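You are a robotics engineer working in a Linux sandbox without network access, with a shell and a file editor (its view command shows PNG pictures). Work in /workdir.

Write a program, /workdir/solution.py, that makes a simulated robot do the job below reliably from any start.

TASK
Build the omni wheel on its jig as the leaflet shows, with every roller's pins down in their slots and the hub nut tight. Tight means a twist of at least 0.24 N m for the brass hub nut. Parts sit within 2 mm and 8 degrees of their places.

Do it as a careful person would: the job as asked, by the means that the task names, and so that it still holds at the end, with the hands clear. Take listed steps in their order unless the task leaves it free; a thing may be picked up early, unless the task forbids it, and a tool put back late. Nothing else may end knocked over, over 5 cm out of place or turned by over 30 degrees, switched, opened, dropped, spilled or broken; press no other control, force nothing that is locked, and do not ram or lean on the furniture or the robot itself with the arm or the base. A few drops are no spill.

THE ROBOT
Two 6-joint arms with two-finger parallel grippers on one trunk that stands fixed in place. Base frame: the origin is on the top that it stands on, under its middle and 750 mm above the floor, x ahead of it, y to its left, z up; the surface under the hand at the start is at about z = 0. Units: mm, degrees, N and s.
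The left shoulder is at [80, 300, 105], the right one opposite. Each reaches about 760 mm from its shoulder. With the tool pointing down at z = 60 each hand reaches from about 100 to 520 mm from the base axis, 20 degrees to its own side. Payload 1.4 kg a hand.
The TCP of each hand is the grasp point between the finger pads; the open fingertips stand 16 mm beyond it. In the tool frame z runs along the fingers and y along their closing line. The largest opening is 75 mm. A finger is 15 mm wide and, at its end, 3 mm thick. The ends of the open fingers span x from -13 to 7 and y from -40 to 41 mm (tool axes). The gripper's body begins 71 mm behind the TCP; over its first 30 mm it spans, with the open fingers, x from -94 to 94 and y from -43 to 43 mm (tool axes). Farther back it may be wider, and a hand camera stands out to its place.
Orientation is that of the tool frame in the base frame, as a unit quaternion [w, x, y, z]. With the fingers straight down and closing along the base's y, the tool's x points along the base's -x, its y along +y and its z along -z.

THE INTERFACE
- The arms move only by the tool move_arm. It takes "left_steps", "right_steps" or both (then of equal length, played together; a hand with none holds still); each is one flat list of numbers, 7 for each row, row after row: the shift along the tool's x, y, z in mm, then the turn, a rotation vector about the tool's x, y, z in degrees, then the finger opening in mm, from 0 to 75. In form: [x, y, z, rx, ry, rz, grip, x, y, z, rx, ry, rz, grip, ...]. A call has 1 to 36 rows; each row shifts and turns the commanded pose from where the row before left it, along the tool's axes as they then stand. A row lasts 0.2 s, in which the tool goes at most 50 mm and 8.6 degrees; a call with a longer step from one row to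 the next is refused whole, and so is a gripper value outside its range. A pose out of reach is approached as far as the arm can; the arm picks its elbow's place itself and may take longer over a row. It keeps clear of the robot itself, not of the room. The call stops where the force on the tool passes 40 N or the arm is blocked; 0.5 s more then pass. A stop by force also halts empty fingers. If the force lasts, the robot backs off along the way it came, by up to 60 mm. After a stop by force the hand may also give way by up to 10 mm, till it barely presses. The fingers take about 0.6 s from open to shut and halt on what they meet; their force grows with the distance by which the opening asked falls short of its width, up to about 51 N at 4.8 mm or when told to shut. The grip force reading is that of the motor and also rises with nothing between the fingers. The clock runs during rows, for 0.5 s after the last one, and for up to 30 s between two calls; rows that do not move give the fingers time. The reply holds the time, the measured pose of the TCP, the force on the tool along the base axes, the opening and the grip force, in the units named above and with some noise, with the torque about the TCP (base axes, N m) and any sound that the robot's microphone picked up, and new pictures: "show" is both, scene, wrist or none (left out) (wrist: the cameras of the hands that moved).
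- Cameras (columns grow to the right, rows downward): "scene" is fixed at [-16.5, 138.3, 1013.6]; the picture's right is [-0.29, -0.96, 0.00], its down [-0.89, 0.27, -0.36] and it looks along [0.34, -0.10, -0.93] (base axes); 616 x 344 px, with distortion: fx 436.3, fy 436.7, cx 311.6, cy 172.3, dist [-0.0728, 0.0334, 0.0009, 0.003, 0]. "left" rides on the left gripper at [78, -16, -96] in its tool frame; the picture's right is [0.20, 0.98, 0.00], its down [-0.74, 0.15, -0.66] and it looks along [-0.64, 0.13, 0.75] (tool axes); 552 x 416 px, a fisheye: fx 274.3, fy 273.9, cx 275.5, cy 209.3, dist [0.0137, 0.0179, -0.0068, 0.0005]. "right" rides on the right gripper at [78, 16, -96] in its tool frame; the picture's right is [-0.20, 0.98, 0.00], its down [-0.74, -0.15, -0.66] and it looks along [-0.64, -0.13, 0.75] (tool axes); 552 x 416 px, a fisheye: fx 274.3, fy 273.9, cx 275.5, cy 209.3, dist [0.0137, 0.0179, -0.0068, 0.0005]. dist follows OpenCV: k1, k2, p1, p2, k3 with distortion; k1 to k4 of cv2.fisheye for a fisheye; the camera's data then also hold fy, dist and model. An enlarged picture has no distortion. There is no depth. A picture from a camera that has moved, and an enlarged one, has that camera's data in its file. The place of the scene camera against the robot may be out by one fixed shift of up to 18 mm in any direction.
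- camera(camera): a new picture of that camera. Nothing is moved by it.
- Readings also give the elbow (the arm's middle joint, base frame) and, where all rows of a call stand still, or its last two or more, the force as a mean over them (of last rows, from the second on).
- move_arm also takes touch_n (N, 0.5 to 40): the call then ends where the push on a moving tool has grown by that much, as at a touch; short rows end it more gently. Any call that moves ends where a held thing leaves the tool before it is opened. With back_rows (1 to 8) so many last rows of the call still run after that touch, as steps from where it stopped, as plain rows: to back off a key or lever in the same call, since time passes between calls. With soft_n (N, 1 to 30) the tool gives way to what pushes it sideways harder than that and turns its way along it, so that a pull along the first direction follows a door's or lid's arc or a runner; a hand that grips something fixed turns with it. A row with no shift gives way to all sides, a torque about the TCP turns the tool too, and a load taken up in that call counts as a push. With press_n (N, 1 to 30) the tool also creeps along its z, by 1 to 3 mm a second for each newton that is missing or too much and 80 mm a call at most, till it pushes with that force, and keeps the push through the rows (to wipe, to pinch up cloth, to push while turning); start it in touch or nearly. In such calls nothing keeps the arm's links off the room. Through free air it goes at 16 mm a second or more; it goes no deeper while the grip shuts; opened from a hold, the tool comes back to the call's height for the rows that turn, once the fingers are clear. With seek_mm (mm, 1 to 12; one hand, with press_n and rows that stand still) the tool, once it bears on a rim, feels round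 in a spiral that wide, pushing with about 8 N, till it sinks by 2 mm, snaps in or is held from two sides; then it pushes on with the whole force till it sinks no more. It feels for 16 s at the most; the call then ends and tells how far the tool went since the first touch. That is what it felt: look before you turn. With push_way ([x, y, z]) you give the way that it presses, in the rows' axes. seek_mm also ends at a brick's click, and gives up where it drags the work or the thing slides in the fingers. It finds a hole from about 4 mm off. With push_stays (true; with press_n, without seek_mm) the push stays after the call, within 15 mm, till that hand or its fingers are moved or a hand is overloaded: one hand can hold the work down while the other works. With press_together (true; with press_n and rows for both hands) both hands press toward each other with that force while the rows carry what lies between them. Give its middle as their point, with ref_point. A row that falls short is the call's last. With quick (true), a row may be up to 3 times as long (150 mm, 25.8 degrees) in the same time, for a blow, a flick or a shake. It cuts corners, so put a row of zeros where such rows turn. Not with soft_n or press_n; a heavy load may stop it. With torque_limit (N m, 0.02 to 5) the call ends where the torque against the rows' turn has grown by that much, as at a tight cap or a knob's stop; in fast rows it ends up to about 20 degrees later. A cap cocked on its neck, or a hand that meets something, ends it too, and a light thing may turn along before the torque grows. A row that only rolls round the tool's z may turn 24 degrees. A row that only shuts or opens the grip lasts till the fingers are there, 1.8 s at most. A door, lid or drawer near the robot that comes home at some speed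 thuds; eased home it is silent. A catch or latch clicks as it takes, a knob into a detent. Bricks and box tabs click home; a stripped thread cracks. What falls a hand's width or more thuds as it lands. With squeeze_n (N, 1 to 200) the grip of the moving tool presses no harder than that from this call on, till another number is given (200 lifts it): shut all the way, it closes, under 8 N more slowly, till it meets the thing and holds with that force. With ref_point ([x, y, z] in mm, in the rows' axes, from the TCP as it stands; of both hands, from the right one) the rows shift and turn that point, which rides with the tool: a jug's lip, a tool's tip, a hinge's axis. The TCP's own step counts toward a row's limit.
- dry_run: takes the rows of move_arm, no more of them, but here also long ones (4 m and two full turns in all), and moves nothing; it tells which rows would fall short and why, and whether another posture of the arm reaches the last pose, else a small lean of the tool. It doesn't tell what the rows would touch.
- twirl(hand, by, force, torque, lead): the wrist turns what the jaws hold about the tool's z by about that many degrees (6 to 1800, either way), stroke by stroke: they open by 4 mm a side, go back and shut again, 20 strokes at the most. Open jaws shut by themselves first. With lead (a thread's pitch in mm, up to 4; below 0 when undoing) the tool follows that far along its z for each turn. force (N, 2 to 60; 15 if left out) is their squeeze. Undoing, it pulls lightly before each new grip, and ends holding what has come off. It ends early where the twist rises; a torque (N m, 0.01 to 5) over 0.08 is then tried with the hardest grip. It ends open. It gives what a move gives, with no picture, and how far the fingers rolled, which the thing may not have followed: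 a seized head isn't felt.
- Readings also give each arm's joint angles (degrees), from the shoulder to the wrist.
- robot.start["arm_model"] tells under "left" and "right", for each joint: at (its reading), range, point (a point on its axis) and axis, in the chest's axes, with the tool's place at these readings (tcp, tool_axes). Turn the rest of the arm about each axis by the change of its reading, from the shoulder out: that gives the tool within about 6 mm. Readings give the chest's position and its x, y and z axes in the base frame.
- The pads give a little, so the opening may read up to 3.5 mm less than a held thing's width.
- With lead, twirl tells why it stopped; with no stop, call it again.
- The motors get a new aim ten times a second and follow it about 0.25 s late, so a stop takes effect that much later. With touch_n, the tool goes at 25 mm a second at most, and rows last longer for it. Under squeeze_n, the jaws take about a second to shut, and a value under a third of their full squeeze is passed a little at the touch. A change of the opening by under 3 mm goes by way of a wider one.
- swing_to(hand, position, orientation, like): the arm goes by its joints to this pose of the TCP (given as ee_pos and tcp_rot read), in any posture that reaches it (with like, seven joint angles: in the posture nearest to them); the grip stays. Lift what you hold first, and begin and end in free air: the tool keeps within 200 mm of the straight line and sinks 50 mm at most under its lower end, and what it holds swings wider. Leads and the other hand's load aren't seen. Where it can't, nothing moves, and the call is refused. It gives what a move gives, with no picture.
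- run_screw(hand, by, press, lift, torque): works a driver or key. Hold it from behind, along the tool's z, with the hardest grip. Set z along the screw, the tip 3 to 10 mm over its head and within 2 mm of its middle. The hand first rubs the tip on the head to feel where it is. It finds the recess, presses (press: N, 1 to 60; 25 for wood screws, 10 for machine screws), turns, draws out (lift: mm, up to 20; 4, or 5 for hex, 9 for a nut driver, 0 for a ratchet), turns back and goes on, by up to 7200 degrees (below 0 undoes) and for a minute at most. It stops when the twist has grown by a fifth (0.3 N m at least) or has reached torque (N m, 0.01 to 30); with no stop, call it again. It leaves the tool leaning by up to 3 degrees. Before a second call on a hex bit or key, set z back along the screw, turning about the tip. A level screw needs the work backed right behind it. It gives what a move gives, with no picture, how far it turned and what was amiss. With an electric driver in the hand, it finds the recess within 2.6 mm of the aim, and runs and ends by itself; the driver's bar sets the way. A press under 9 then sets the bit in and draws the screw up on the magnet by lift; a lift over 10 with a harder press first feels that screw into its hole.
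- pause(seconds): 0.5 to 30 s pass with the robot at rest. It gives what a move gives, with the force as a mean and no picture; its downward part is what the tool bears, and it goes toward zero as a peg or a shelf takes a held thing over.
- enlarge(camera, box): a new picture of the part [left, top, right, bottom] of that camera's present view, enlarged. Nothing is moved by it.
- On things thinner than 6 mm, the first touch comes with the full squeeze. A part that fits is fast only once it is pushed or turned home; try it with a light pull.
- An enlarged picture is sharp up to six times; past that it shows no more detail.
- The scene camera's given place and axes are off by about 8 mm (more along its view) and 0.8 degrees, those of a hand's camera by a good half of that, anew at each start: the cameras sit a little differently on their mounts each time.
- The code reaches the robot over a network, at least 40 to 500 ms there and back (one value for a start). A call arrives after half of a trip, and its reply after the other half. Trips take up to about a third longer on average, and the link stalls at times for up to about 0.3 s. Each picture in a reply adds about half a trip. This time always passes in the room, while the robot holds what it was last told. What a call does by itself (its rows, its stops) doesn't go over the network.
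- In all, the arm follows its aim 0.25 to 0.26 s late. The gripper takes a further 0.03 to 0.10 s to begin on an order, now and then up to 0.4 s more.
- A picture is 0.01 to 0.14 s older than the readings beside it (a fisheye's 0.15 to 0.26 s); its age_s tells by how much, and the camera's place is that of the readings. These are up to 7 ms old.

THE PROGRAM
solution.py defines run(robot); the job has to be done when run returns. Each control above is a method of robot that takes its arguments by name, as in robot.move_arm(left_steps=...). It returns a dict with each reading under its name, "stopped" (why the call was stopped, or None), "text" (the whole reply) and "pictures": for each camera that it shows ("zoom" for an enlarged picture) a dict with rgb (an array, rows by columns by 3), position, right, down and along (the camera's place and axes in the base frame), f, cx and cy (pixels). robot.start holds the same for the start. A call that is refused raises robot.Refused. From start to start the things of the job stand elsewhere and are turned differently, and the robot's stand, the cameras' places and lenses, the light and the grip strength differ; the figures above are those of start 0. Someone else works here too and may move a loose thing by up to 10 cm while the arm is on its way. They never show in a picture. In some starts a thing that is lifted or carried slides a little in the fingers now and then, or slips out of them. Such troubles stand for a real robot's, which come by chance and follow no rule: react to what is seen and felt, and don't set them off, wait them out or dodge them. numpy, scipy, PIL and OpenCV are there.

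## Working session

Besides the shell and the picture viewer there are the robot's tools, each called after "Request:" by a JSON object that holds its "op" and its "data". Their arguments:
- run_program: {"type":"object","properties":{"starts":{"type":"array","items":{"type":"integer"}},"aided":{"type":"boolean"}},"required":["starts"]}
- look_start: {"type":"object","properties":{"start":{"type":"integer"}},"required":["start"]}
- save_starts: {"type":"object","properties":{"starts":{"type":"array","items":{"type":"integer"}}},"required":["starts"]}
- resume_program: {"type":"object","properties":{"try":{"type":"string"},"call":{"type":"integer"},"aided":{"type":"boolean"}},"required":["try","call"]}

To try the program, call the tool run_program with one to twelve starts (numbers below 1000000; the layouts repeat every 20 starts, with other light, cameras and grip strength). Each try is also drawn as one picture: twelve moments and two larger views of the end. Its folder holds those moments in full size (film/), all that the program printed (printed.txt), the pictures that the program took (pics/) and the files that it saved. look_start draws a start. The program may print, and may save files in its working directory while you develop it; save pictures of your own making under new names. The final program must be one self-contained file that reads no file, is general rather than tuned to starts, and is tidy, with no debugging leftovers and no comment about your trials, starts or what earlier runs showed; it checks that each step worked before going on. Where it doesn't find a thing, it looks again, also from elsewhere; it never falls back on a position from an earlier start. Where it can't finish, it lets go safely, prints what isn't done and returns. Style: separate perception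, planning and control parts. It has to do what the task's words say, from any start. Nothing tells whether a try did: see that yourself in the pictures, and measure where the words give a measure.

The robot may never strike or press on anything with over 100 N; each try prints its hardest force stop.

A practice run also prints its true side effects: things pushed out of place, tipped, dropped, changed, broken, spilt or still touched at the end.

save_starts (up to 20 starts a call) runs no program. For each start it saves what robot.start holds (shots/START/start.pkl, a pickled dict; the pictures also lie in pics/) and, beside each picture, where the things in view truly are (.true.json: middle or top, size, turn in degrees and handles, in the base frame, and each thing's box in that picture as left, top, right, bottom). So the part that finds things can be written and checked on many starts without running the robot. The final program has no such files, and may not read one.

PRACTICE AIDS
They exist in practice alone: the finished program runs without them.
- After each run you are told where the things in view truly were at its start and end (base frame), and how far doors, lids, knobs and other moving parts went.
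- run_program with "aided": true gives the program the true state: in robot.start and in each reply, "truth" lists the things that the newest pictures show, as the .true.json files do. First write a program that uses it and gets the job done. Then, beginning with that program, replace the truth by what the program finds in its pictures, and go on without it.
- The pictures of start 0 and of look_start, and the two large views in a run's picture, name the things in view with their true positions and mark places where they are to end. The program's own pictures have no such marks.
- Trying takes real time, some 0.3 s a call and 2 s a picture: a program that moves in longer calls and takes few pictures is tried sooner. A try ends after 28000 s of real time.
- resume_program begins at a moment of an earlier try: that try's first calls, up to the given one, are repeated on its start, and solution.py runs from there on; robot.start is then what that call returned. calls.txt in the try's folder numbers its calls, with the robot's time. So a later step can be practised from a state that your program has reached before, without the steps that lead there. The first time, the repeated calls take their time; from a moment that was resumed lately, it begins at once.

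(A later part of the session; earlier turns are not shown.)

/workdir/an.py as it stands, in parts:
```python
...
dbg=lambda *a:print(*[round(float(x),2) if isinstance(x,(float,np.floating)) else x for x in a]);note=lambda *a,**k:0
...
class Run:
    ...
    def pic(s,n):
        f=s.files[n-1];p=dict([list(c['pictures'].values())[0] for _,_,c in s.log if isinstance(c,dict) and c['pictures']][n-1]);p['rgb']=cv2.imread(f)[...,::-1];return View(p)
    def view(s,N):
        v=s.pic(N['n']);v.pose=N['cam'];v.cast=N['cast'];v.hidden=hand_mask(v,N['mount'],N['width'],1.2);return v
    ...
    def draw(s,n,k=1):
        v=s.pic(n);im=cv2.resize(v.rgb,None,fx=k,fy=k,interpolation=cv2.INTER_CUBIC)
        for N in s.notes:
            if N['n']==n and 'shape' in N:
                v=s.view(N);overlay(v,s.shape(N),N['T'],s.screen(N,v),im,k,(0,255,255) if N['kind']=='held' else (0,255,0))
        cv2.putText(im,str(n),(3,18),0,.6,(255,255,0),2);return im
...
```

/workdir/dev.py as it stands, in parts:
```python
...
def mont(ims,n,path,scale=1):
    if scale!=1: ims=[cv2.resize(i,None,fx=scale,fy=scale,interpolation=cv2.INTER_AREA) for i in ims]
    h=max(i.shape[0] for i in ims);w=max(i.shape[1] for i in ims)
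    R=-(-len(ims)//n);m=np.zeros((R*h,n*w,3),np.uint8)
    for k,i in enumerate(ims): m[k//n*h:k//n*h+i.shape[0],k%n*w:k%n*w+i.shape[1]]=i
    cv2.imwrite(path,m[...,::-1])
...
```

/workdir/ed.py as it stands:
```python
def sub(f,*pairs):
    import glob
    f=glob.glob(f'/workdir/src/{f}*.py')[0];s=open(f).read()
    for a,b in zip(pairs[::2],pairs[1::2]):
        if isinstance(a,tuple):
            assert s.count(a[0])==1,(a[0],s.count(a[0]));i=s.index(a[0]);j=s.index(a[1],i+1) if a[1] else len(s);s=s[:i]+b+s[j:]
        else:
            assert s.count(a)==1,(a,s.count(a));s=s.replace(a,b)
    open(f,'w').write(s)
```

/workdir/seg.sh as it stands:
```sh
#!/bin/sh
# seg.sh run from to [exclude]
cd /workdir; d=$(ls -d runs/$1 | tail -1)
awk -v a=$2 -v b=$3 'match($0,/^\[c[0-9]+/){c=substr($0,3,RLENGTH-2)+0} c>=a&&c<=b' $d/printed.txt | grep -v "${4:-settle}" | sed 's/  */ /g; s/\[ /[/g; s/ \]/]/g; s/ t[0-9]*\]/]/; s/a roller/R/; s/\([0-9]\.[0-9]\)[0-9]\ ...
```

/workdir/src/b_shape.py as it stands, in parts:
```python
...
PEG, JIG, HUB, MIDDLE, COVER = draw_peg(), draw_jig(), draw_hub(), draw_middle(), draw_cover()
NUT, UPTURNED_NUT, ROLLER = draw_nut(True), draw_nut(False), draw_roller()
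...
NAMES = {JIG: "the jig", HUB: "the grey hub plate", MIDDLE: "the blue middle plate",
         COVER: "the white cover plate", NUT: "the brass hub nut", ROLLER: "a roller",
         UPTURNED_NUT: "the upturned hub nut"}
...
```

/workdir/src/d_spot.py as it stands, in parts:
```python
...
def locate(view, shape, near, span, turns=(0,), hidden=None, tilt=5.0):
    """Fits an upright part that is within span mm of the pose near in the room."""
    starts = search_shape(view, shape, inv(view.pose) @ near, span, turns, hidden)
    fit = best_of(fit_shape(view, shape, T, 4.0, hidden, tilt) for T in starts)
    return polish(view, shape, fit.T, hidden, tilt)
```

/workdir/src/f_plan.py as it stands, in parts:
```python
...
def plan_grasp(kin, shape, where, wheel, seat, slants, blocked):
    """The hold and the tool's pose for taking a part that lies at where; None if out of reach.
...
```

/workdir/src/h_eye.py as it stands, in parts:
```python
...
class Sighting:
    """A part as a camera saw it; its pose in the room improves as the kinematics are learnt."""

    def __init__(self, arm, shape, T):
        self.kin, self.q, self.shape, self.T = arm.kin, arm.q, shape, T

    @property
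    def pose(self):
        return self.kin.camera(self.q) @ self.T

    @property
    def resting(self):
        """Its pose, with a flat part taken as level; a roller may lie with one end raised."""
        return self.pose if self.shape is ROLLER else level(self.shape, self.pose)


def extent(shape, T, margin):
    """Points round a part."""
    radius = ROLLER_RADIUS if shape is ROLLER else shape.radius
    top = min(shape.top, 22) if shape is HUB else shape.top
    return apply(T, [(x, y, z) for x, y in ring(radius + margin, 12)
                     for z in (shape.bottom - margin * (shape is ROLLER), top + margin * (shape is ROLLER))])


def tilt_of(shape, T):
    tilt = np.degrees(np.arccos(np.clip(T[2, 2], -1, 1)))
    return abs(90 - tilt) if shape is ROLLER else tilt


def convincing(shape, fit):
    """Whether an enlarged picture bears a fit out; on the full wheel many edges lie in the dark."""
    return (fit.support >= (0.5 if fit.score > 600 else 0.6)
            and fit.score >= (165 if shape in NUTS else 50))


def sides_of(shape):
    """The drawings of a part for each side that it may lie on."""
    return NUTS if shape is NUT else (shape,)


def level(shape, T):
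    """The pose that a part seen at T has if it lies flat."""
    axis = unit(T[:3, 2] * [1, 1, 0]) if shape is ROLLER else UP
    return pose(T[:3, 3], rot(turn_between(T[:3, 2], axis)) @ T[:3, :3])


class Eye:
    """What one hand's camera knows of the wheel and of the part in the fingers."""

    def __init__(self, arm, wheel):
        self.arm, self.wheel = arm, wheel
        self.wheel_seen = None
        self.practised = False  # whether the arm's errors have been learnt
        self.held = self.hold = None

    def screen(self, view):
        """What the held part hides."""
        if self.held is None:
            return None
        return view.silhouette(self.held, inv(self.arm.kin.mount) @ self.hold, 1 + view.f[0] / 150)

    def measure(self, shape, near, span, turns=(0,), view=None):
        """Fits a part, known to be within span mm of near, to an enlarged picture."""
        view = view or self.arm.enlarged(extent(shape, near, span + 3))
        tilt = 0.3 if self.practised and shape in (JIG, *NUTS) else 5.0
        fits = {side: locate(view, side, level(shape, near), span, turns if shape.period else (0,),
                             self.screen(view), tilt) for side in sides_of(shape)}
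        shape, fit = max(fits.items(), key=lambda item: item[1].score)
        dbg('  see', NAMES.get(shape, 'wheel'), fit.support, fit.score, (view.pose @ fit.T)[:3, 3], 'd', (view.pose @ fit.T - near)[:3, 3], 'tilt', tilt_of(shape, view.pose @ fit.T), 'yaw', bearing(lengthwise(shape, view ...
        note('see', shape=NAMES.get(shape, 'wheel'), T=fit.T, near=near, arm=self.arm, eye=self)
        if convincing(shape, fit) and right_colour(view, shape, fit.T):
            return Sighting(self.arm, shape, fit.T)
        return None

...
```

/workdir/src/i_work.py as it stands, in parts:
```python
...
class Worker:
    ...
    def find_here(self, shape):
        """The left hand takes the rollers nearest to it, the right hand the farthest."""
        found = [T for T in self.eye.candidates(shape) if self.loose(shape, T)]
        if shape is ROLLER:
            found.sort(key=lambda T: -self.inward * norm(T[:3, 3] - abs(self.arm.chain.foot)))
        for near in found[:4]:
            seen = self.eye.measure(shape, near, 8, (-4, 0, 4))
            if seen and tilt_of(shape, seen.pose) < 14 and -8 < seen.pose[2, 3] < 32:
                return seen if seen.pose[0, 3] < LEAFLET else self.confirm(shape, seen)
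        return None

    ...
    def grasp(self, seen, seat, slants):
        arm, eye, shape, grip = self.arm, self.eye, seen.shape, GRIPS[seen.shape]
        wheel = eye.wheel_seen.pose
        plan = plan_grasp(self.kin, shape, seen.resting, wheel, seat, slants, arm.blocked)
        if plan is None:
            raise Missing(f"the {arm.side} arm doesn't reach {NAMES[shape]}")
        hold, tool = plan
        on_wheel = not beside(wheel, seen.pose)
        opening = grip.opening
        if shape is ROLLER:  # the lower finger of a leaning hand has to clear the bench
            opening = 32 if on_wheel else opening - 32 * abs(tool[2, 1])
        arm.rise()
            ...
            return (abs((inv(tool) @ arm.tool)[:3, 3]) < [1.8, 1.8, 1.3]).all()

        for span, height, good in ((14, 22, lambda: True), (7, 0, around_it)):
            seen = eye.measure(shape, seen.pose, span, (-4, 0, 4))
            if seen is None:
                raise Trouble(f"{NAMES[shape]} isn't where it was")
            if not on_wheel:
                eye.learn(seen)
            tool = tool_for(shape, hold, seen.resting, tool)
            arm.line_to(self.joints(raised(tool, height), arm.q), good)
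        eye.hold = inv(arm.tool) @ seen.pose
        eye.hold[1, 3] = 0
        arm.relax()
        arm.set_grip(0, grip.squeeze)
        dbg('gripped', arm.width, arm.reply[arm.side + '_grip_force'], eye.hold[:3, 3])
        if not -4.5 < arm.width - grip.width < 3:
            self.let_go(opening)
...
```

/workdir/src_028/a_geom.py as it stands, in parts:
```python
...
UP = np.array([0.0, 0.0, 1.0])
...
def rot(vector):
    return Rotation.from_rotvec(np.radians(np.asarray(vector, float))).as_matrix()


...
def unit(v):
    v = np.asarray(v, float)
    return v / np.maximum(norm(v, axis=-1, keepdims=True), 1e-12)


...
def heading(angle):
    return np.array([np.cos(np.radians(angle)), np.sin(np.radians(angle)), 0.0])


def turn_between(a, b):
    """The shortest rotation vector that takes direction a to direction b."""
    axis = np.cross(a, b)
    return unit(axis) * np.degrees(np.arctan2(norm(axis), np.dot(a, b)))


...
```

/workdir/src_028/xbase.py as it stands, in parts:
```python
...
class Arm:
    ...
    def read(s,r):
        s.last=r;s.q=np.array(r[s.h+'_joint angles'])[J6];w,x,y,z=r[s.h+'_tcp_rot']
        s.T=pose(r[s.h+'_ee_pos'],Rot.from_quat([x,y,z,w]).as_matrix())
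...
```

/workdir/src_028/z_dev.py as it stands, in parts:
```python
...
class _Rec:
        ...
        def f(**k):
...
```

```bash
cd /workdir && ./seg.sh '032*t39' 461 480 | cut -c1-130|head -12; ./seg.sh '032*t13' 48 86 | cut -c1-130 | head -16; ./seg.sh '032*t13' 364 380 | cut -c1-130|head; ./seg.sh '032*t39' 146 200 'settle\|wheel' | cut -c1-130|head -20; python3 - <<'E'
from an import *
r=Run('032*t39');r2=Run('032*t13')
mont([r.pic(123).rgb,r.pic(46).rgb,r2.pic(126).rgb,r2.draw(31)],4,'v/a.png',.75)
E
```

```text
[c461 p122] !! DROPPED the brass hub nut [372.1 110.8 125.7]
[c463 p123] AGAIN dropped
[c463 p123] TROUBLE
trying again: dropped
[c468 p124] see the upturned hub nut 0.2 60.8 [336.6 66.6 66.6] d [-6.2 -5.6 -0.2] tilt 0.0 yaw 49.88
[c468 p124] see the brass hub nut 0.4 102.4 [329.5 76.2 93.0] d [-13.4 4.0 17.1] tilt 0.0 yaw 66.76
[c468 p124] see the brass hub nut 0.4 122.0 [377.9 106.1 42.2] d [7.4 -1.9 -17.5] tilt 0.0 yaw 28.31
[c468 p124] see the upturned hub nut 0.3 92.9 [364.2 106.8 59.3] d [0.2 0.3 -12.4] tilt 0.0 yaw 23.15
[c473 p125] see wheel 0.6 1108.4 [343.5 71.7 0.6] d [0.9 -0.2 0.5] tilt 0.0 yaw 46.5
[c480 p128] see the brass hub nut 0.4 133.8 [653.8 118.5 0.1] d [3.8 5.9 -1.8] tilt 0.2 yaw -2.54
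[c48 p20] !! DROPPED the grey hub plate [279.9 248.4 132.5]
[c50 p21] AGAIN dropped
[c50 p21] TROUBLE
trying again: dropped
[c52 p22] see the grey hub plate 0.1 99.8 [227.0 66.8 11.4] d [-2.4 1.1 -4.7] tilt 2.8 yaw 26.45
[c52 p22] see the grey hub plate 0.1 99.6 [224.4 64.3 20.9] d [-5.1 -1.2 -4.2] tilt 3.9 yaw 42.86
[c54 p23] see the jig 0.7 300.4 [230.0 65.3 -0.9] d [0.0 0.2 -1.0] tilt 0.0 yaw 0.03
[c56 p24] see the jig 0.7 197.8 [229.4 64.7 -0.8] d [-0.5 -0.6 0.0] tilt 0.1 yaw 0.03
[c57 p25] peg 0.8 172.9 22.26
[c59 p26] see the jig 0.7 240.7 [229.4 65.9 0.4] d [-0.1 0.9 1.0] tilt 0.1 yaw 0.12
[c60 p27] peg 0.8 170.2 22.02
[c63 p29] see the grey hub plate 0.9 815.6 [283.3 240.6 9.] d [0.1 0.5 0.8] tilt 9.6 yaw 2.45
[c65 p30] see the grey hub plate 0.9 860.5 [282.6 240.1 9.2] d [-0.7 -0.4 0.2] tilt 9.4 yaw 2.43
[c67 p31] see the grey hub plate 0.4 288.2 [283.3 240.9 9.2] d [0.6 0.8 0.0] tilt 4.9 yaw 0.24
[c67 p31] TROUBLE
trying again: the grey hub plate isn't where it was
[c364 p125] !! DROPPED the white cover plate [302.2 127.8 133.6]
[c366 p126] AGAIN dropped
[c366 p126] TROUBLE
trying again: dropped
[c368 p127] see the white cover plate 0.6 430.6 [227.6 67.5 50.1] d [1.2 -0.6 -3.8] tilt 0.1 yaw 23.83
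[c368 p127] see the white cover plate 0.6 429.1 [227.6 67.5 50.1] d [1.2 -0.6 -15.8] tilt 0.1 yaw 23.83
[c370 p128] see wheel 0.8 1559.6 [227.5 67.3 0.9] d [-0.1 -0.7 0.0] tilt 0.3 yaw 23.78
[c379 p133] see the white cover plate 0.9 677.9 [309.3 128.8 21.3] d [0.2 0.0 1.1] tilt 20.0 yaw 16.23
[c146 p45] !! DROPPED R [361.6 33.3 133.4]
[c148 p46] AGAIN dropped
[c148 p46] TROUBLE
trying again: dropped
[c152 p47] see R 0.4 66.0 [355.2 118.4 23.8] d [-1.5 -1.3 -4.3] tilt 1.5 yaw 165.65
[c152 p47] see R 0.3 63.3 [351.9 115.6 37.0] d [-4.8 -4.1 -1.0] tilt 1.5 yaw 164.19
[c161 p50] see R 0.9 194.3 [396.5 -18.1 12.3] d [1.4 0.1 -1.6] tilt 0.5 yaw 134.3
[c165 p51] see R 0.9 191.3 [397.2 -17.2 12.4] d [0.7 0.8 0.0] tilt 0.4 yaw 134.3
[c169 p52] see R 0.9 187.1 [396.1 -16.7 12.0] d [-1.1 0.5 -0.3] tilt 0.2 yaw 134.3
[c175 p52] TROUBLE
trying again: something is in the way of the left hand
[c183 p53] right mount 2 0.0 [8.0 -1.8 -14.4]
[c185 p54] right mount 4 0.1 [7.2 -1.9 -12.9]
```

View /workdir/v/a.png

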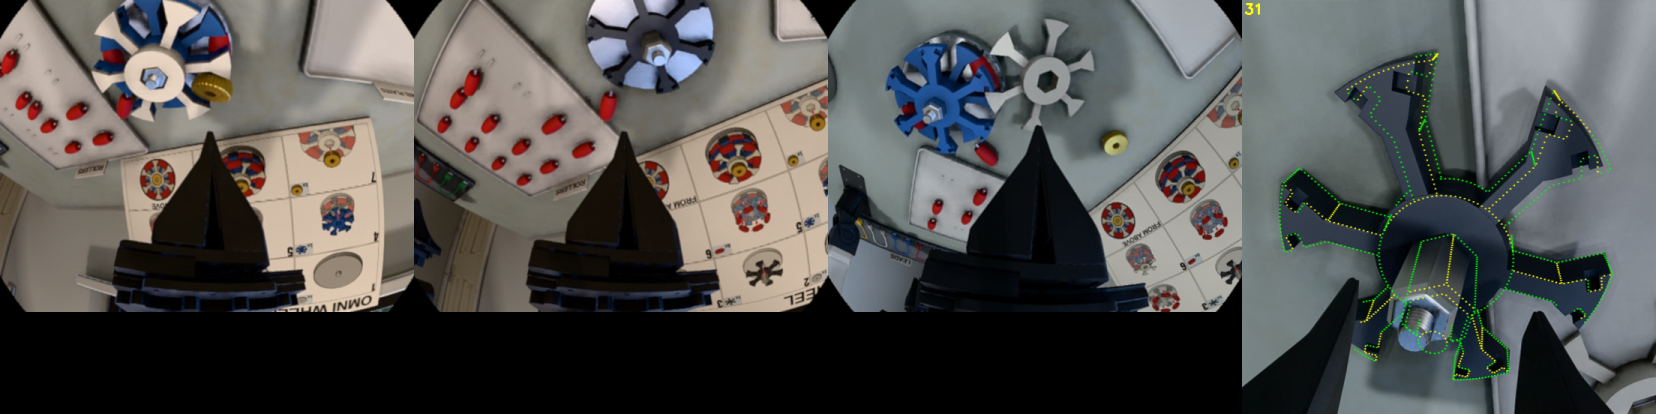

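```bash
cd /workdir && python3 - <<'E'
from ed import sub
s=open('src/h_eye.py').read()
a=s.index('def tilt_of');b=s.index('class Eye:')
open('src/h_eye.py','w').write(s[:a]+s[b:])
open('src/d_spot.py','a').write('''
def tilt_of(shape, T):
    tilt = np.degrees(np.arccos(np.clip(T[2, 2], -1, 1)))
    return abs(90 - tilt) if shape is ROLLER else tilt


def level(shape, T):
    """The pose that a part seen at T has if it lies flat."""
    axis = unit(T[:3, 2] * [1, 1, 0]) if shape is ROLLER else UP
    return pose(T[:3, 3], rot(turn_between(T[:3, 2], axis)) @ T[:3, :3])


def leans(shape, T):
    """Whether a part seen at T rests on something with one side."""
    return tilt_of(shape, T) > (3 if shape is ROLLER else 6)


def resting(shape, T):
    return T if leans(shape, T) else level(shape, T)


def sides_of(shape):
    """The drawings of a part for each side that it may lie on."""
    return NUTS if shape is NUT else (shape,)


def convincing(shape, fit):
    """Whether an enlarged picture bears a fit out; on the full wheel many edges lie in the dark."""
    return (fit.support >= (0.5 if fit.score > 600 else 0.6)
            and fit.score >= (165 if shape in NUTS else 50))


def recognise(view, shape, near, span, turns, hidden, tilt):
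    """The drawing of the part that fits best round the pose near, and its fit."""
    fits = [(side, locate(view, side, near, span, turns, hidden, tilt)) for side in sides_of(shape)]
    if shape is NUT and max(fit.support for _, fit in fits) < 0.7:
        middle = UP * NUT.top / 2
        starts = [near @ pose(middle, rot(25 * heading(way))) @ pose(-middle)
                  for way in range(0, 360, 60)]
        leaning = [(side, locate(view, side, T, span, (0,), hidden, 10))
                   for side in NUTS for T in starts]
        fits += [(side, fit) for side, fit in leaning if fit.support > 0.7]
    return max(fits, key=lambda pair: pair[1].score)

''')
sub('h_e',('        tilt = 0.3 if','        dbg(\'  see'),'''        near = resting(shape, near) if self.practised else level(shape, near)
        known_level = self.practised and shape in (JIG, *NUTS) and not leans(shape, near)
        shape, fit = recognise(view, shape, near, span, turns if shape.period else (0,),
                               self.screen(view), 0.3 if known_level else 5.0)
''',('\n    @property\n    def resting','\n\ndef extent'),'')
sub('i_','plan_grasp(self.kin, shape, seen.resting,','plan_grasp(self.kin, shape, resting(shape, seen.pose),','hold, seen.resting, tool','hold, resting(shape, seen.pose), tool',
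'tilt_of(shape, seen.pose) < 14 and -8 < seen.pose[2, 3] < 32:','tilt_of(shape, seen.pose) < 35 and -8 < seen.pose[2, 3] < 36:')
E
cat > t13.py <<'E'
from an import *
import time
for run,ns in (('032*t39',(124,128,130,131)),('028*t9',(172,174,178,179,189,192,193))):
    r=Run(run)
    for N in r.notes:
        if 'nut' in N.get('shape','') and N['n'] in ns:
            v=r.view(N);t=time.time();S,f=recognise(v,NUT,level(NUT,N['near']),8,(-4,0,4),None,.3);T=v.pose@f.T
            print(run,N['n'],NAMES[S],round(float(f.support),2),int(f.score),T[:3,3].round(),round(tilt_of(S,T)),round(time.time()-t,1))
E
python3 t13.py
```

```text
032*t39 124 the brass hub nut 0.31 65 [346.  80.  57.] 0 7.4
032*t39 124 the brass hub nut 0.53 119 [327.  77.  97.] 0 7.8
032*t39 124 the upturned hub nut 0.34 94 [364. 107.  59.] 0 6.2
032*t39 124 the upturned hub nut 0.33 89 [361. 103.  69.] 0 7.1
032*t39 128 the brass hub nut 0.47 133 [654. 119.   0.] 0 5.8
032*t39 130 the upturned hub nut 0.5 113 [693. 124.   6.] 0 5.2
028*t9 172 the upturned hub nut 0.42 151 [662. 100.   5.] 0 5.4
028*t9 174 the brass hub nut 0.43 136 [552. 199. -10.] 0 7.5
028*t9 178 the brass hub nut 0.71 253 [613. 438.   1.] 0 1.9
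028*t9 179 the brass hub nut 0.41 79 [283.  54.  60.] 0 7.4
028*t9 179 the brass hub nut 0.52 122 [260.  64. 102.] 0 6.9
028*t9 189 the upturned hub nut 0.41 137 [565.  20.   3.] 0 6.5
028*t9 192 the brass hub nut 0.46 145 [541. 198.  -5.] 0 7.3
028*t9 193 the brass hub nut 0.5 146 [624.  90. -12.] 0 6.3
```

```bash
cd /workdir && wc -l src/*.py && cat mk.sh && cat src/a_geom.py src/b_shape.py src/c_view.py
```

```text
    76 src/a_geom.py
   301 src/b_shape.py
   187 src/c_view.py
    57 src/d_find.py
   154 src/d_spot.py
   123 src/e_kin.py
   295 src/f_plan.py
   213 src/g_arm.py
   150 src/h_eye.py
    73 src/h_nut.py
   390 src/i_work.py
   112 src/j_job.py
    31 src/x1.py
    23 src/x10.py
    17 src/x11.py
    26 src/x2.py
    20 src/x3.py
    15 src/x4.py
    29 src/x5.py
    14 src/x6.py
    19 src/x7.py
     1 src/x8.py
    18 src/x9.py
    79 src/xbase.py
    32 src/z_dev.py
  2455 total
#!/bin/sh
cd /workdir/src; cat [a-w]_*.py "$@" > ../solution.py; cd ..; python3 -c "import solution"
"""Builds the omni wheel on its jig.

The arms' readings are too rough for the fits, so every grasp and insertion is
steered by the hand cameras: the parts' drawings are fitted to enlarged
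pictures, and the held part is brought to its place as the camera sees both.
"""
import cv2
import numpy as np
from scipy.spatial.transform import Rotation

# =============================================================================
# Geometry (mm and degrees; a pose is a 4 x 4 matrix)
# =============================================================================

UP = np.array([0.0, 0.0, 1.0])
DOWN = np.diag([-1.0, 1.0, -1.0])  # the tool with its fingers straight down
norm = np.linalg.norm
inv = np.linalg.inv


def rot(vector):
    return Rotation.from_rotvec(np.radians(np.asarray(vector, float))).as_matrix()


def rotvec(T):
    return Rotation.from_matrix(T[..., :3, :3]).as_rotvec(degrees=True)


def pose(position=(0, 0, 0), R=None):
    T = np.eye(4)
    T[:3, 3] = position
    if R is not None:
        T[:3, :3] = R
    return T


def spin(angle, position=(0, 0, 0)):
    return pose(position, rot([0, 0, angle]))


def raised(T, height):
    return pose([0, 0, height]) @ T


def apply(T, points):
    return np.asarray(points, float) @ T[:3, :3].T + T[:3, 3]


def unit(v):
    v = np.asarray(v, float)
    return v / np.maximum(norm(v, axis=-1, keepdims=True), 1e-12)


def wrap(angle, period=360.0):
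    return (angle + period / 2) % period - period / 2


def bearing(v):
    return np.degrees(np.arctan2(v[1], v[0]))


def heading(angle):
    return np.array([np.cos(np.radians(angle)), np.sin(np.radians(angle)), 0.0])


def turn_between(a, b):
    """The shortest rotation vector that takes direction a to direction b."""
    axis = np.cross(a, b)
    return unit(axis) * np.degrees(np.arctan2(norm(axis), np.dot(a, b)))


def jacobian(function, x):
    here = function(x)
    return np.array([(function(x + 1e-3 * e) - here) / 1e-3 for e in np.eye(len(x))]).T


# =============================================================================
# Perception: drawings of the parts
# =============================================================================


def ring(radius, n=48, phase=0.0):
    a = np.radians(phase) + np.arange(n) * 2 * np.pi / n
    return radius * np.c_[np.cos(a), np.sin(a)]


def hexagon(across_flats):
    return ring(across_flats / np.sqrt(3), 6, 30)


def sixfold(outline, phase):
    return [outline @ rot([0, 0, phase + 60 * k])[:2, :2].T for k in range(6)]


class Shape:
    """A part made of upright prisms and turned bodies, with the edges that a camera sees."""

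    CELL, HALF, LAYER = 0.25, 64.0, 0.5  # the grid that tells what hides what

    def __init__(self, bottom, top, radius, face=None, period=60.0, spacing=1.5):
        self.bottom, self.top, self.radius = bottom, top, radius
        self.face = face  # how high the outline lies by which it is spotted; None: by its colour
        self.period, self.spacing = period, spacing  # period: its symmetry; 0 if round
        side = int(2 * self.HALF / self.CELL)
        self.solid = np.zeros((int((top - bottom) / self.LAYER) + 1, side, side), bool)
        self.edges = np.zeros((0, 12))  # point, tangent and the normals of both faces
        self.profiles = np.zeros((0, 3))  # height, radius and slope of turned bodies
        self.prisms = []
        self.members = []  # the parts of an assembly, with their poses

    def _cells(self, xy):
        return (xy + self.HALF) / self.CELL

    def fill(self, outline, z0, z1, hole=False):
        mask = np.zeros(self.solid.shape[1:], np.uint8)
        cv2.fillPoly(mask, [np.int32(np.round(self._cells(outline) * 16))], 1, shift=4)
        mask = (cv2.dilate if hole else cv2.erode)(mask, np.ones((3, 3), np.uint8)) > 0
        levels = self.bottom + (np.arange(len(self.solid)) + 0.5) * self.LAYER
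        for k in np.flatnonzero((levels > z0) & (levels <= z1)):
            self.solid[k][mask] = not hole
        if not hole:
            self.prisms.append((outline, z0, z1))

    def contains(self, P):
        ij = np.clip(np.rint(self._cells(P[..., :2])), 0, self.solid.shape[1] - 1).astype(int)
        k = np.floor((P[..., 2] - self.bottom) / self.LAYER).astype(int)
        inside = (k >= 0) & (k < len(self.solid))
        return inside & self.solid[np.where(inside, k, 0), ij[..., 1], ij[..., 0]]

    def line(self, a, b, face1, face2):
        a, b = np.asarray(a, float), np.asarray(b, float)
        n = max(1, round(norm(b - a) / self.spacing))
        points = a + (b - a) * ((np.arange(n) + 0.5) / n)[:, None]
        rest = np.tile(np.r_[unit(b - a), face1, face2], (n, 1))
        self.edges = np.vstack([self.edges, np.c_[points, rest]])

    def rim(self, outline, z, face, closed=True):
        """A level edge; the material lies to the left of the outline."""
        ends = np.roll(outline, -1, 0) if closed else outline[1:]
        for a, b in zip(outline, ends):
            self.line([*a, z], [*b, z], unit([b[1] - a[1], a[0] - b[0], 0]), face)

    def corners(self, outline, z0, z1):
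        d = unit(np.roll(outline, -1, 0) - outline)
        walls = np.c_[d[:, 1], -d[:, 0], np.zeros(len(d))]
        for point, after, before in zip(outline, walls, np.roll(walls, 1, 0)):
            if np.cross(before, after)[2] > 0.7:
                self.line([*point, z0], [*point, z1], before, after)

    def turned(self, heights, radii):
        heights, radii = np.asarray(heights, float), np.asarray(radii, float)
        z = np.linspace(heights[0], heights[-1], 2 + round(np.ptp(heights) / self.spacing))
        r = np.interp(z, heights, radii)
        self.profiles = np.vstack([self.profiles, np.c_[z, r, np.gradient(r, z)][1:-1]])
        for k in range(len(heights) - 1):
            self.fill(ring(min(radii[k:k + 2])), heights[k], heights[k + 1])

    def disc(self, radius, z0, z1, foot=-UP):
        self.turned([z0, z1], [radius, radius])
        n = max(16, round(2 * np.pi * radius / self.spacing))
        outline = ring(radius / np.cos(np.pi / n), n)
        self.rim(outline, z1, UP)
        self.rim(outline, z0, foot)

    def stack(self, part, height):
        self.members.append((part, pose([0, 0, height])))
        first = round((height - self.bottom) / self.LAYER)
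        self.solid[first:first + len(part.solid)] |= part.solid

    def lay(self, part, T):
        """Adds a turned part that lies on its side."""
        self.members.append((part, T))
        along, radii = part.profiles[:, :2].T
        for z in np.arange(-radii.max() + 0.5, radii.max() - 1, 1.0):
            half = np.sqrt(np.maximum(radii ** 2 - max(abs(z), abs(z + 1)) ** 2, 0))
            side = half[:, None] * np.cross(UP, T[:3, 2])
            middle = T[:3, 3] + along[:, None] * T[:3, 2]
            outline = np.vstack([middle + side, (middle - side)[::-1]])[:, :2]
            self.fill(outline, T[2, 3] + z, T[2, 3] + z + 1)

    def facing(self, eye):
        P, D = self.edges[:, :3], self.edges[:, 3:6]
        view = unit(eye - P)
        a, b = (view * self.edges[:, 6:9]).sum(1), (view * self.edges[:, 9:]).sum(1)
        keep = np.maximum(a, b) > 0.06
        found = [(P[keep], D[keep], np.minimum(a, b)[keep] < 0)]
        z, r, slope = self.profiles.T
        cosine = (r + slope * (eye[2] - z)) / max(np.hypot(*eye[:2]), 1e-6)
        z, r, slope, cosine = (v[abs(cosine) < 0.9] for v in (z, r, slope, cosine))
        for side in (-1, 1):
            angle = np.arctan2(eye[1], eye[0]) + side * np.arccos(cosine)
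            out = np.c_[np.cos(angle), np.sin(angle)]
            found.append((np.c_[out * r[:, None], z], np.c_[out * slope[:, None], np.ones(len(z))],
                          np.ones(len(z), bool)))
        for part, T in self.members:
            P, D, outline = part.facing(apply(inv(T), eye))
            thin = slice(None, None, max(1, round(self.spacing / part.spacing)))
            found.append((apply(T, P[thin]), D[thin] @ T[:3, :3].T, outline[thin]))
        return [np.concatenate(column) for column in zip(*found)]

    def unhidden(self, P, eye):
        """The indices of the points that this part doesn't hide from eye."""
        view = unit(eye - P)
        free = np.arange(len(P))
        reach = np.arange(0.9, 1.5 * (self.top - self.bottom), 0.8)
        for part in np.array_split(reach, 1 + len(reach) // 12):
            rays = P[free, None] + view[free, None] * part[:, None]
            free = free[~self.contains(rays).any(1)]
        return free

    def visible(self, eye):
        """The points and tangents of the edges seen from eye, and which lie on an outline."""
        P, D, outline = self.facing(eye)
        free = self.unhidden(P, eye)
        return P[free], D[free], outline[free]


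# All parts share one frame: the origin under the axis, hexagon corners at 30 degrees.
RIM, BOSS, SPOKE = 58.8, 23.9, 3.93  # radii, and a spoke's half width
GAP, SLOT, SLOT_END = 17.83, 2.3, 23.25  # half widths of a roller's gap and slots
ROLLER_CIRCLE, ROLLER_RADIUS, ROLLER_END, ROLLER_HALF, PIN = 50.0, 9.88, 7.5, 17.0, 2.0
# Heights over the jig's foot.
HUB_SEAT, MIDDLE_SEAT, COVER_SEAT, NUT_SEAT = 16.0, 31.7, 53.2, 66.8
PEG_TOP, SHAFT_TOP, STUD_TOP = 25.8, 66.0, 76.0
SLOT_TOPS = (31.5, 53.0)
PIN_SUNK = 3.0  # a seated roller's axis under the top of its slots
TRAY_FLOOR = 4.0


def spoke_outline(slotted):
    out, across = heading(30)[:2], heading(-60)[:2]
    half = [[np.sqrt(BOSS ** 2 - SPOKE ** 2), SPOKE], [2 * GAP + SPOKE * np.sqrt(3), SPOKE]]
    if slotted:
        half += [(ROLLER_CIRCLE + a) * out + b * across
                 for a, b in ((-SLOT, GAP), (-SLOT, SLOT_END), (SLOT, SLOT_END), (SLOT, GAP))]
    corner = 30 - np.degrees(np.arcsin(GAP / RIM))
    half = np.array(half + [RIM * heading(a)[:2] for a in np.linspace(corner, 0, 4)[:-1]])
    return np.vstack([half * [1, -1], [[RIM, 0]], half[::-1]])


def add_spokes(shape, phase, z0, z1, slotted):
    for plain, cut in zip(sixfold(spoke_outline(False), phase),
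                          sixfold(spoke_outline(slotted), phase)):
        shape.fill(cut, z0, z1)
        if slotted:
            shape.fill(plain, z0, z1 - PIN_SUNK - PIN)
        shape.rim(cut, z1, UP, closed=False)
        shape.rim(plain, z0, -UP, closed=False)
        shape.corners(plain[1:-1], z0, z1)


def add_post(shape, width, z0, z1):
    """A hexagonal post with a chamfered end."""
    body, end, shoulder = hexagon(width), hexagon(width - 2.9), z1 - 2.35
    shape.fill(body, z0, shoulder)
    shape.fill(end, shoulder, z1)
    shape.rim(body, z0, -UP)
    shape.corners(body, z0, shoulder)
    shape.rim(body, shoulder, UP)
    shape.rim(end, z1, UP)


def add_bore(shape, outline, top):
    shape.fill(outline, -1, top + 1, hole=True)
    shape.rim(outline[::-1], top, UP)
    shape.rim(outline[::-1], 0, -UP)


def draw_peg():
    shape = Shape(0, 26, 12, spacing=0.4)
    add_post(shape, 12.0, HUB_SEAT, PEG_TOP)
    return shape


def draw_jig():
    shape = Shape(0, 16, 62.0, face=16, period=0)
    shape.disc(62.0, 0.8, HUB_SEAT - 0.8)
    shape.rim(ring(61.15, 250), HUB_SEAT, UP)
    return shape


def draw_hub():
    shape = Shape(0, 60, RIM, face=19)
    add_spokes(shape, 0, 0, SLOT_TOPS[0] - HUB_SEAT, slotted=True)
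    shape.disc(BOSS, 0, MIDDLE_SEAT - HUB_SEAT)
    add_post(shape, 20.0, MIDDLE_SEAT - HUB_SEAT, SHAFT_TOP - HUB_SEAT)
    shape.turned([SHAFT_TOP - HUB_SEAT, STUD_TOP - HUB_SEAT - 1], [4.8, 4.8])
    shape.rim(ring(4.0, 20), STUD_TOP - HUB_SEAT, UP)
    return shape


def draw_middle():
    shape = Shape(0, 22, RIM, face=25)
    add_spokes(shape, 0, 0, 4.0, slotted=False)
    add_spokes(shape, 30, 8.3, SLOT_TOPS[1] - MIDDLE_SEAT, slotted=True)
    shape.disc(BOSS, 0, COVER_SEAT - MIDDLE_SEAT)
    add_bore(shape, hexagon(20.45), COVER_SEAT - MIDDLE_SEAT)
    return shape


def draw_cover():
    shape = Shape(0, 14, RIM, face=7)
    add_spokes(shape, 30, 0, 4.0, slotted=False)
    shape.disc(BOSS, 0, NUT_SEAT - COVER_SEAT)
    add_bore(shape, hexagon(20.45), NUT_SEAT - COVER_SEAT)
    return shape


def draw_nut(upright):
    """A knurled disc with a collar under it."""
    def z(height):
        return height if upright else 14 - height

    shape, top = Shape(0, 14, 18, period=10.0, spacing=0.7), UP if upright else -UP
    knurl = ring(1, 72) * np.tile([1, 0.966], 36)[:, None]
    for outline, z0, z1 in ((18 * knurl, 4.7, 12.9), (17 * knurl, 3.5, 14), (ring(15.6), 0, 3.5)):
        shape.fill(outline, *sorted([z(z0), z(z1)]))
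    for outline, height in ((18 * knurl, 12.9), (17 * knurl, 14), (ring(5.3, 44)[::-1], 14)):
        shape.rim(outline, z(height), top)
    for outline, height in ((18 * knurl, 4.7), (ring(15.6, 140), 0), (ring(11, 96)[::-1], 0),
                            (ring(6.6, 56)[::-1], 0)):
        shape.rim(outline, z(height), -top)
    return shape


def draw_roller():
    """The red barrel, with its axis along z."""
    shape = Shape(-17, 17, 23, period=0, spacing=0.6)
    z = np.linspace(-ROLLER_HALF, ROLLER_HALF, 15)
    shape.turned(z, ROLLER_RADIUS - (ROLLER_RADIUS - ROLLER_END) * (z / ROLLER_HALF) ** 2)
    for side in (-1, 1):
        shape.rim(ring(ROLLER_END, 72), side * ROLLER_HALF, side * UP)
    return shape


def lying(position, angle):
    """The pose of a level roller whose axis has that bearing; its x points down."""
    return pose(position, rot([0, 0, angle]) @ rot([0, 90, 0]))


def roller_seat(layer, slot):
    angle = 60 * slot + (30, 0)[layer]
    return lying(ROLLER_CIRCLE * heading(angle) + UP * (SLOT_TOPS[layer] - PIN_SUNK), angle + 90)


PEG, JIG, HUB, MIDDLE, COVER = draw_peg(), draw_jig(), draw_hub(), draw_middle(), draw_cover()
NUT, UPTURNED_NUT, ROLLER = draw_nut(True), draw_nut(False), draw_roller()
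NUTS = (NUT, UPTURNED_NUT)
SEATS = {HUB: HUB_SEAT, MIDDLE: MIDDLE_SEAT, COVER: COVER_SEAT, NUT: NUT_SEAT}
NAMES = {JIG: "the jig", HUB: "the grey hub plate", MIDDLE: "the blue middle plate",
         COVER: "the white cover plate", NUT: "the brass hub nut", ROLLER: "a roller",
         UPTURNED_NUT: "the upturned hub nut"}


def draw_wheel(parts, rollers):
    """The jig with what has been put on it."""
    shape = Shape(0, max([HUB_SEAT] + [SEATS[p] + p.top for p in parts]) + 1, JIG.radius,
                  JIG.face, period=60.0 if parts else 0)
    shape.stack(JIG, 0)
    for part in parts:
        shape.stack(part, SEATS[part])
    for layer, slot in rollers:
        shape.lay(ROLLER, roller_seat(layer, slot))
    return shape


# A finger in the tool's frame, level by level: z, back x, front x and thickness.
FINGER = np.array([[15.0, -8, 5, 3], [8, -13, 10, 4.3], [0, -18, 13, 5.3], [-12, -25, 14, 7],
                   [-48, -45, 16, 22], [-68, -80, 17, 23]])
APEX = np.array([5.0, 1.7, 14.5])  # the tip as the hand's camera sees it; y from the pad


def finger_levels(width, side):
    return np.array([[(x, side * (width / 2 + y), z) for x in (back, front) for y in (0, thick)]
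                     for z, back, front, thick in FINGER])


# =============================================================================
# Perception: pictures, and fitting a drawing to them
# =============================================================================


class View:
    """One picture with its camera's data."""

    def __init__(self, picture):
        self.rgb = np.ascontiguousarray(picture["rgb"], np.uint8)
        self.size = np.array(self.rgb.shape[1::-1])
        self.f = np.array([picture["f"], picture.get("fy", picture["f"])], float)
        self.centre = np.array([picture["cx"], picture["cy"]], float)
        self.fisheye = picture["dist"] if picture.get("model") == "fisheye" else None
        axes = np.array([picture["right"], picture["down"], picture["along"]], float).T
        self.read = pose(picture["position"], Rotation.from_matrix(axes).as_matrix())
        self.pose = self.read  # the arm puts in what it knows better
        self.tone = cv2.GaussianBlur(16 * np.sqrt(self.rgb.astype(np.float32) + 6), (0, 0), 0.6)
        red, green, _ = np.moveaxis(cv2.GaussianBlur(np.float32(self.rgb), (0, 0), 0.6), -1, 0)
        self.redness = np.dstack([red - green] * 2)
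        self.hidden = np.zeros(self.rgb.shape[:2], np.uint8)
        self.wheel = None  # its drawing and pose, where it may hide a part of a roller

    def tone_for(self, shape):
        """A roller's edges are told from those of its shadow by their colour."""
        return self.redness if shape is ROLLER else self.tone

    def _bend(self, angle):
        return 1 + sum(k * angle ** (2 * i + 2) for i, k in enumerate(self.fisheye))

    def project(self, P):
        P = np.asarray(P, float)
        if self.fisheye is None:
            return P[..., :2] / np.maximum(P[..., 2:], 1.0) * self.f + self.centre
        angle = np.arctan2(norm(P[..., :2], axis=-1, keepdims=True), P[..., 2:])
        angle = np.minimum(angle, 1.6)
        return unit(P[..., :2]) * angle * self._bend(angle) * self.f + self.centre

    def ray(self, pixel):
        xy = (np.asarray(pixel, float) - self.centre) / self.f
        if self.fisheye is None:
            return unit(np.concatenate([xy, np.ones_like(xy[..., :1])], -1))
        angle = bent = norm(xy, axis=-1, keepdims=True)
        for _ in range(6):
            angle = bent / self._bend(angle)
        return np.concatenate([unit(xy) * np.sin(angle), np.cos(angle)], -1)

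    def shows(self, pixels, hidden=None):
        ij = np.clip(np.rint(pixels), 0, self.size - 1).astype(int)
        inside = ((pixels > 2) & (pixels < self.size - 3)).all(-1)
        mask = self.hidden if hidden is None else self.hidden | hidden
        return inside & (mask[ij[..., 1], ij[..., 0]] == 0)

    def silhouette(self, shape, T, grow=0):
        """The mask of a part at pose T in the camera's frame, grown by so many pixels."""
        mask = np.zeros_like(self.hidden)
        for outline, z0, z1 in shape.prisms:
            ends = [self.project(apply(T, np.c_[outline, np.full(len(outline), z)]))
                    for z in (z0, z1)]
            low, high = np.int32(np.clip(ends, -5000, 5000))
            walls = np.stack([low, np.roll(low, 1, 0), np.roll(high, 1, 0), high], 1)
            for face in (low, high, *walls):
                cv2.fillPoly(mask, [np.ascontiguousarray(face)], 1)
        return grown(mask, grow)


def grown(mask, pixels):
    size = 2 * int(pixels) + 1
    return cv2.dilate(np.uint8(mask), cv2.getStructuringElement(cv2.MORPH_ELLIPSE, (size, size)))


def sample(image, pixels):
    xy = np.float32(pixels)
    return cv2.remap(image, xy[..., 0], xy[..., 1], cv2.INTER_LINEAR,
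                     borderMode=cv2.BORDER_REPLICATE)


def drawn_edges(view, shape, T, hidden=None):
    """The part's edge points in sight, their pixels and their normals in the picture."""
    P, D, outline = shape.visible(inv(T)[:3, 3])
    pixels = view.project(apply(T, P))
    along = unit(view.project(apply(T, P + 0.1 * D)) - pixels)
    keep = np.flatnonzero(view.shows(pixels, hidden))
    if shape is ROLLER and view.wheel:
        wheel, into_wheel = view.wheel[0], inv(view.wheel[1])
        keep = keep[wheel.unhidden(apply(into_wheel @ T, P[keep]), into_wheel[:3, 3])]
    return P[keep], pixels[keep], (along[:, ::-1] * [1, -1])[keep], outline[keep]


def edges_across(tone, pixels, normals, reach):
    """Along each normal: the offsets of the picture's edges, and how clear each is (0 to 1)."""
    s = np.arange(-reach - 1.5, reach + 1.6, 0.5)
    lines = pixels[:, None] + normals[:, None] * s[:, None]
    along = (normals[:, ::-1] * [1, -1])[:, None]
    profile = sum(sample(tone, lines + k * along) for k in (-2, -1, 0, 1, 2)) / 5
    slope = norm(profile[:, 4:] - profile[:, :-4], axis=2)
    a, b, c = slope[:, :-2], slope[:, 1:-1], slope[:, 2:]
    nearby = cv2.dilate(b, np.ones((1, 15), np.uint8))
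    peak = (b > a) & (b >= c) & (b > 3.5) & (b > 0.3 * nearby)
    offset = s[3:-3] + 0.25 * (c - a) / np.maximum(2 * b - a - c, 1e-6) * peak
    return offset, peak * b ** 2 / (b ** 2 + 12.0 ** 2)


class Fit:
    """A part's pose in a camera's frame, and the share of its edges that the picture bears out."""

    def __init__(self, T, support=0.0, score=0.0):
        self.T, self.support = T, support
        self.score = score  # the number of edge points found, each counted by how well it agrees


def best_of(fits):
    return max(fits, key=lambda fit: fit.score)


def fit_shape(view, shape, T, slack=3.0, hidden=None, tilt=5.0):
    """Pulls the drawing from pose T, up to about slack mm off, onto the picture's edges."""
    start = T
    reach = max(3.0, slack * view.f[0] / max(T[2, 3], 30.0))
    prior = np.diag([1 / (3 * slack) ** 2] * 3 + [1 / tilt ** 2] * 2 + [1 / 8.0 ** 2])
    reaches = [*np.geomspace(reach, 3.0, 1 + int(np.log(reach / 3) / 0.4)), 3.0, 2.0]
    for reach in reaches:
        P, pixels, normals, outline = drawn_edges(view, shape, T, hidden)
        if len(P) < 20:
            return Fit(T)
        offsets, clear = edges_across(view.tone_for(shape), pixels, normals, np.ceil(reach))
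        width, rows = reach / 2.5, np.arange(len(P))
        for _ in range(4):
            X = apply(T, P)
            now = view.project(X)
            gaps = offsets - ((now - pixels) * normals).sum(1)[:, None]
            scores = clear * np.exp(-0.5 * (gaps / width) ** 2)
            best = scores.argmax(1)
            gap, weight = gaps[rows, best], scores[rows, best] / (1.0 + 2 * width) ** 2
            pull = np.stack([((view.project(X + 0.01 * axis) - now) * normals).sum(1) * 100
                             for axis in T[:3, :3].T], 1)
            J = np.c_[pull, np.radians(np.cross(P, pull))]
            if not shape.period:
                J[:, 5] = 0
            back = inv(T) @ start
            step = np.linalg.solve((J.T * weight) @ J + prior,
                                   (J.T * weight) @ gap + prior @ np.r_[back[:3, 3], rotvec(back)])
            T = T @ pose(step[:3], rot(step[3:]))
    found = (abs(gap) < np.clip(0.35 * view.f[0] / T[2, 3], 1.0, 1.5)) & (clear[rows, best] > 0)
    return Fit(T, found[outline].mean() if outline.any() else 0.0, found @ np.exp(-gap ** 2))


def edge_responses(tone, spread):
    """For eight directions: how clear an edge of that direction lies near each pixel."""
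    tone = cv2.GaussianBlur(tone, (0, 0), 0.7)
    gx, gy = (cv2.Sobel(tone, cv2.CV_32F, *d, scale=0.25) for d in ((1, 0), (0, 1)))
    xx, xy, yy = (gx * gx).sum(2), (gx * gy).sum(2), (gy * gy).sum(2)
    angle, clear = np.arctan2(2 * xy, xx - yy) / 2, (xx + yy) / (xx + yy + 10.0 ** 2)
    disc = cv2.getStructuringElement(cv2.MORPH_ELLIPSE, (2 * int(spread) + 1,) * 2)
    maps = np.array([cv2.GaussianBlur(cv2.dilate(clear * np.cos(angle - k * np.pi / 8) ** 12, disc),
                                      (0, 0), spread / 2) for k in range(8)])
    return maps - 0.6 * maps.mean(0)


def search_shape(view, shape, T, span, turns, hidden=None, step=2.5, keep=3):
    """Slides a part on the level round pose T, and turns it; the likeliest poses."""
    spread = max(1.0, 0.7 * step * view.f[0] / norm(T[:3, 3]))
    responses = edge_responses(view.tone_for(shape), spread)
    line = np.arange(-span, span + 0.1, step)
    shifts = np.array([(x, y, 0.0) for x in line for y in line if np.hypot(x, y) <= span + step])
    shifts = shifts @ view.pose[:3, :3]
    found = []
    for angle in turns:
        base = T @ spin(angle)
        P, D, outline = shape.visible(inv(base)[:3, 3])
        pick = np.flatnonzero(outline)[::max(1, outline.sum() // 130)]
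        X = apply(base, P[pick]) + shifts[:, None]
        pixels = view.project(X)
        along = view.project(X + D[pick] @ base[:3, :3].T) - pixels
        sector = np.rint(np.arctan2(along[..., 0], -along[..., 1]) * 8 / np.pi).astype(int) % 8
        ij = np.clip(np.rint(pixels), 0, view.size - 1).astype(int)
        seen = view.shows(pixels, hidden)
        score = (responses[sector, ij[..., 1], ij[..., 0]] * seen).sum(1)
        score /= np.maximum(seen.sum(1), 0.7 * len(pick))
        found += [(score[k], angle, shifts[k]) for k in np.argsort(-score)[:4]]
    chosen = []
    for score, angle, shift in sorted(found, key=lambda item: -item[0]):
        if all(norm(shift - s) > 2.5 * step or abs(wrap(angle - a, 60)) > 9 for a, s in chosen):
            chosen.append((angle, shift))
    return [pose(shift) @ T @ spin(angle) for angle, shift in chosen[:keep]]
```

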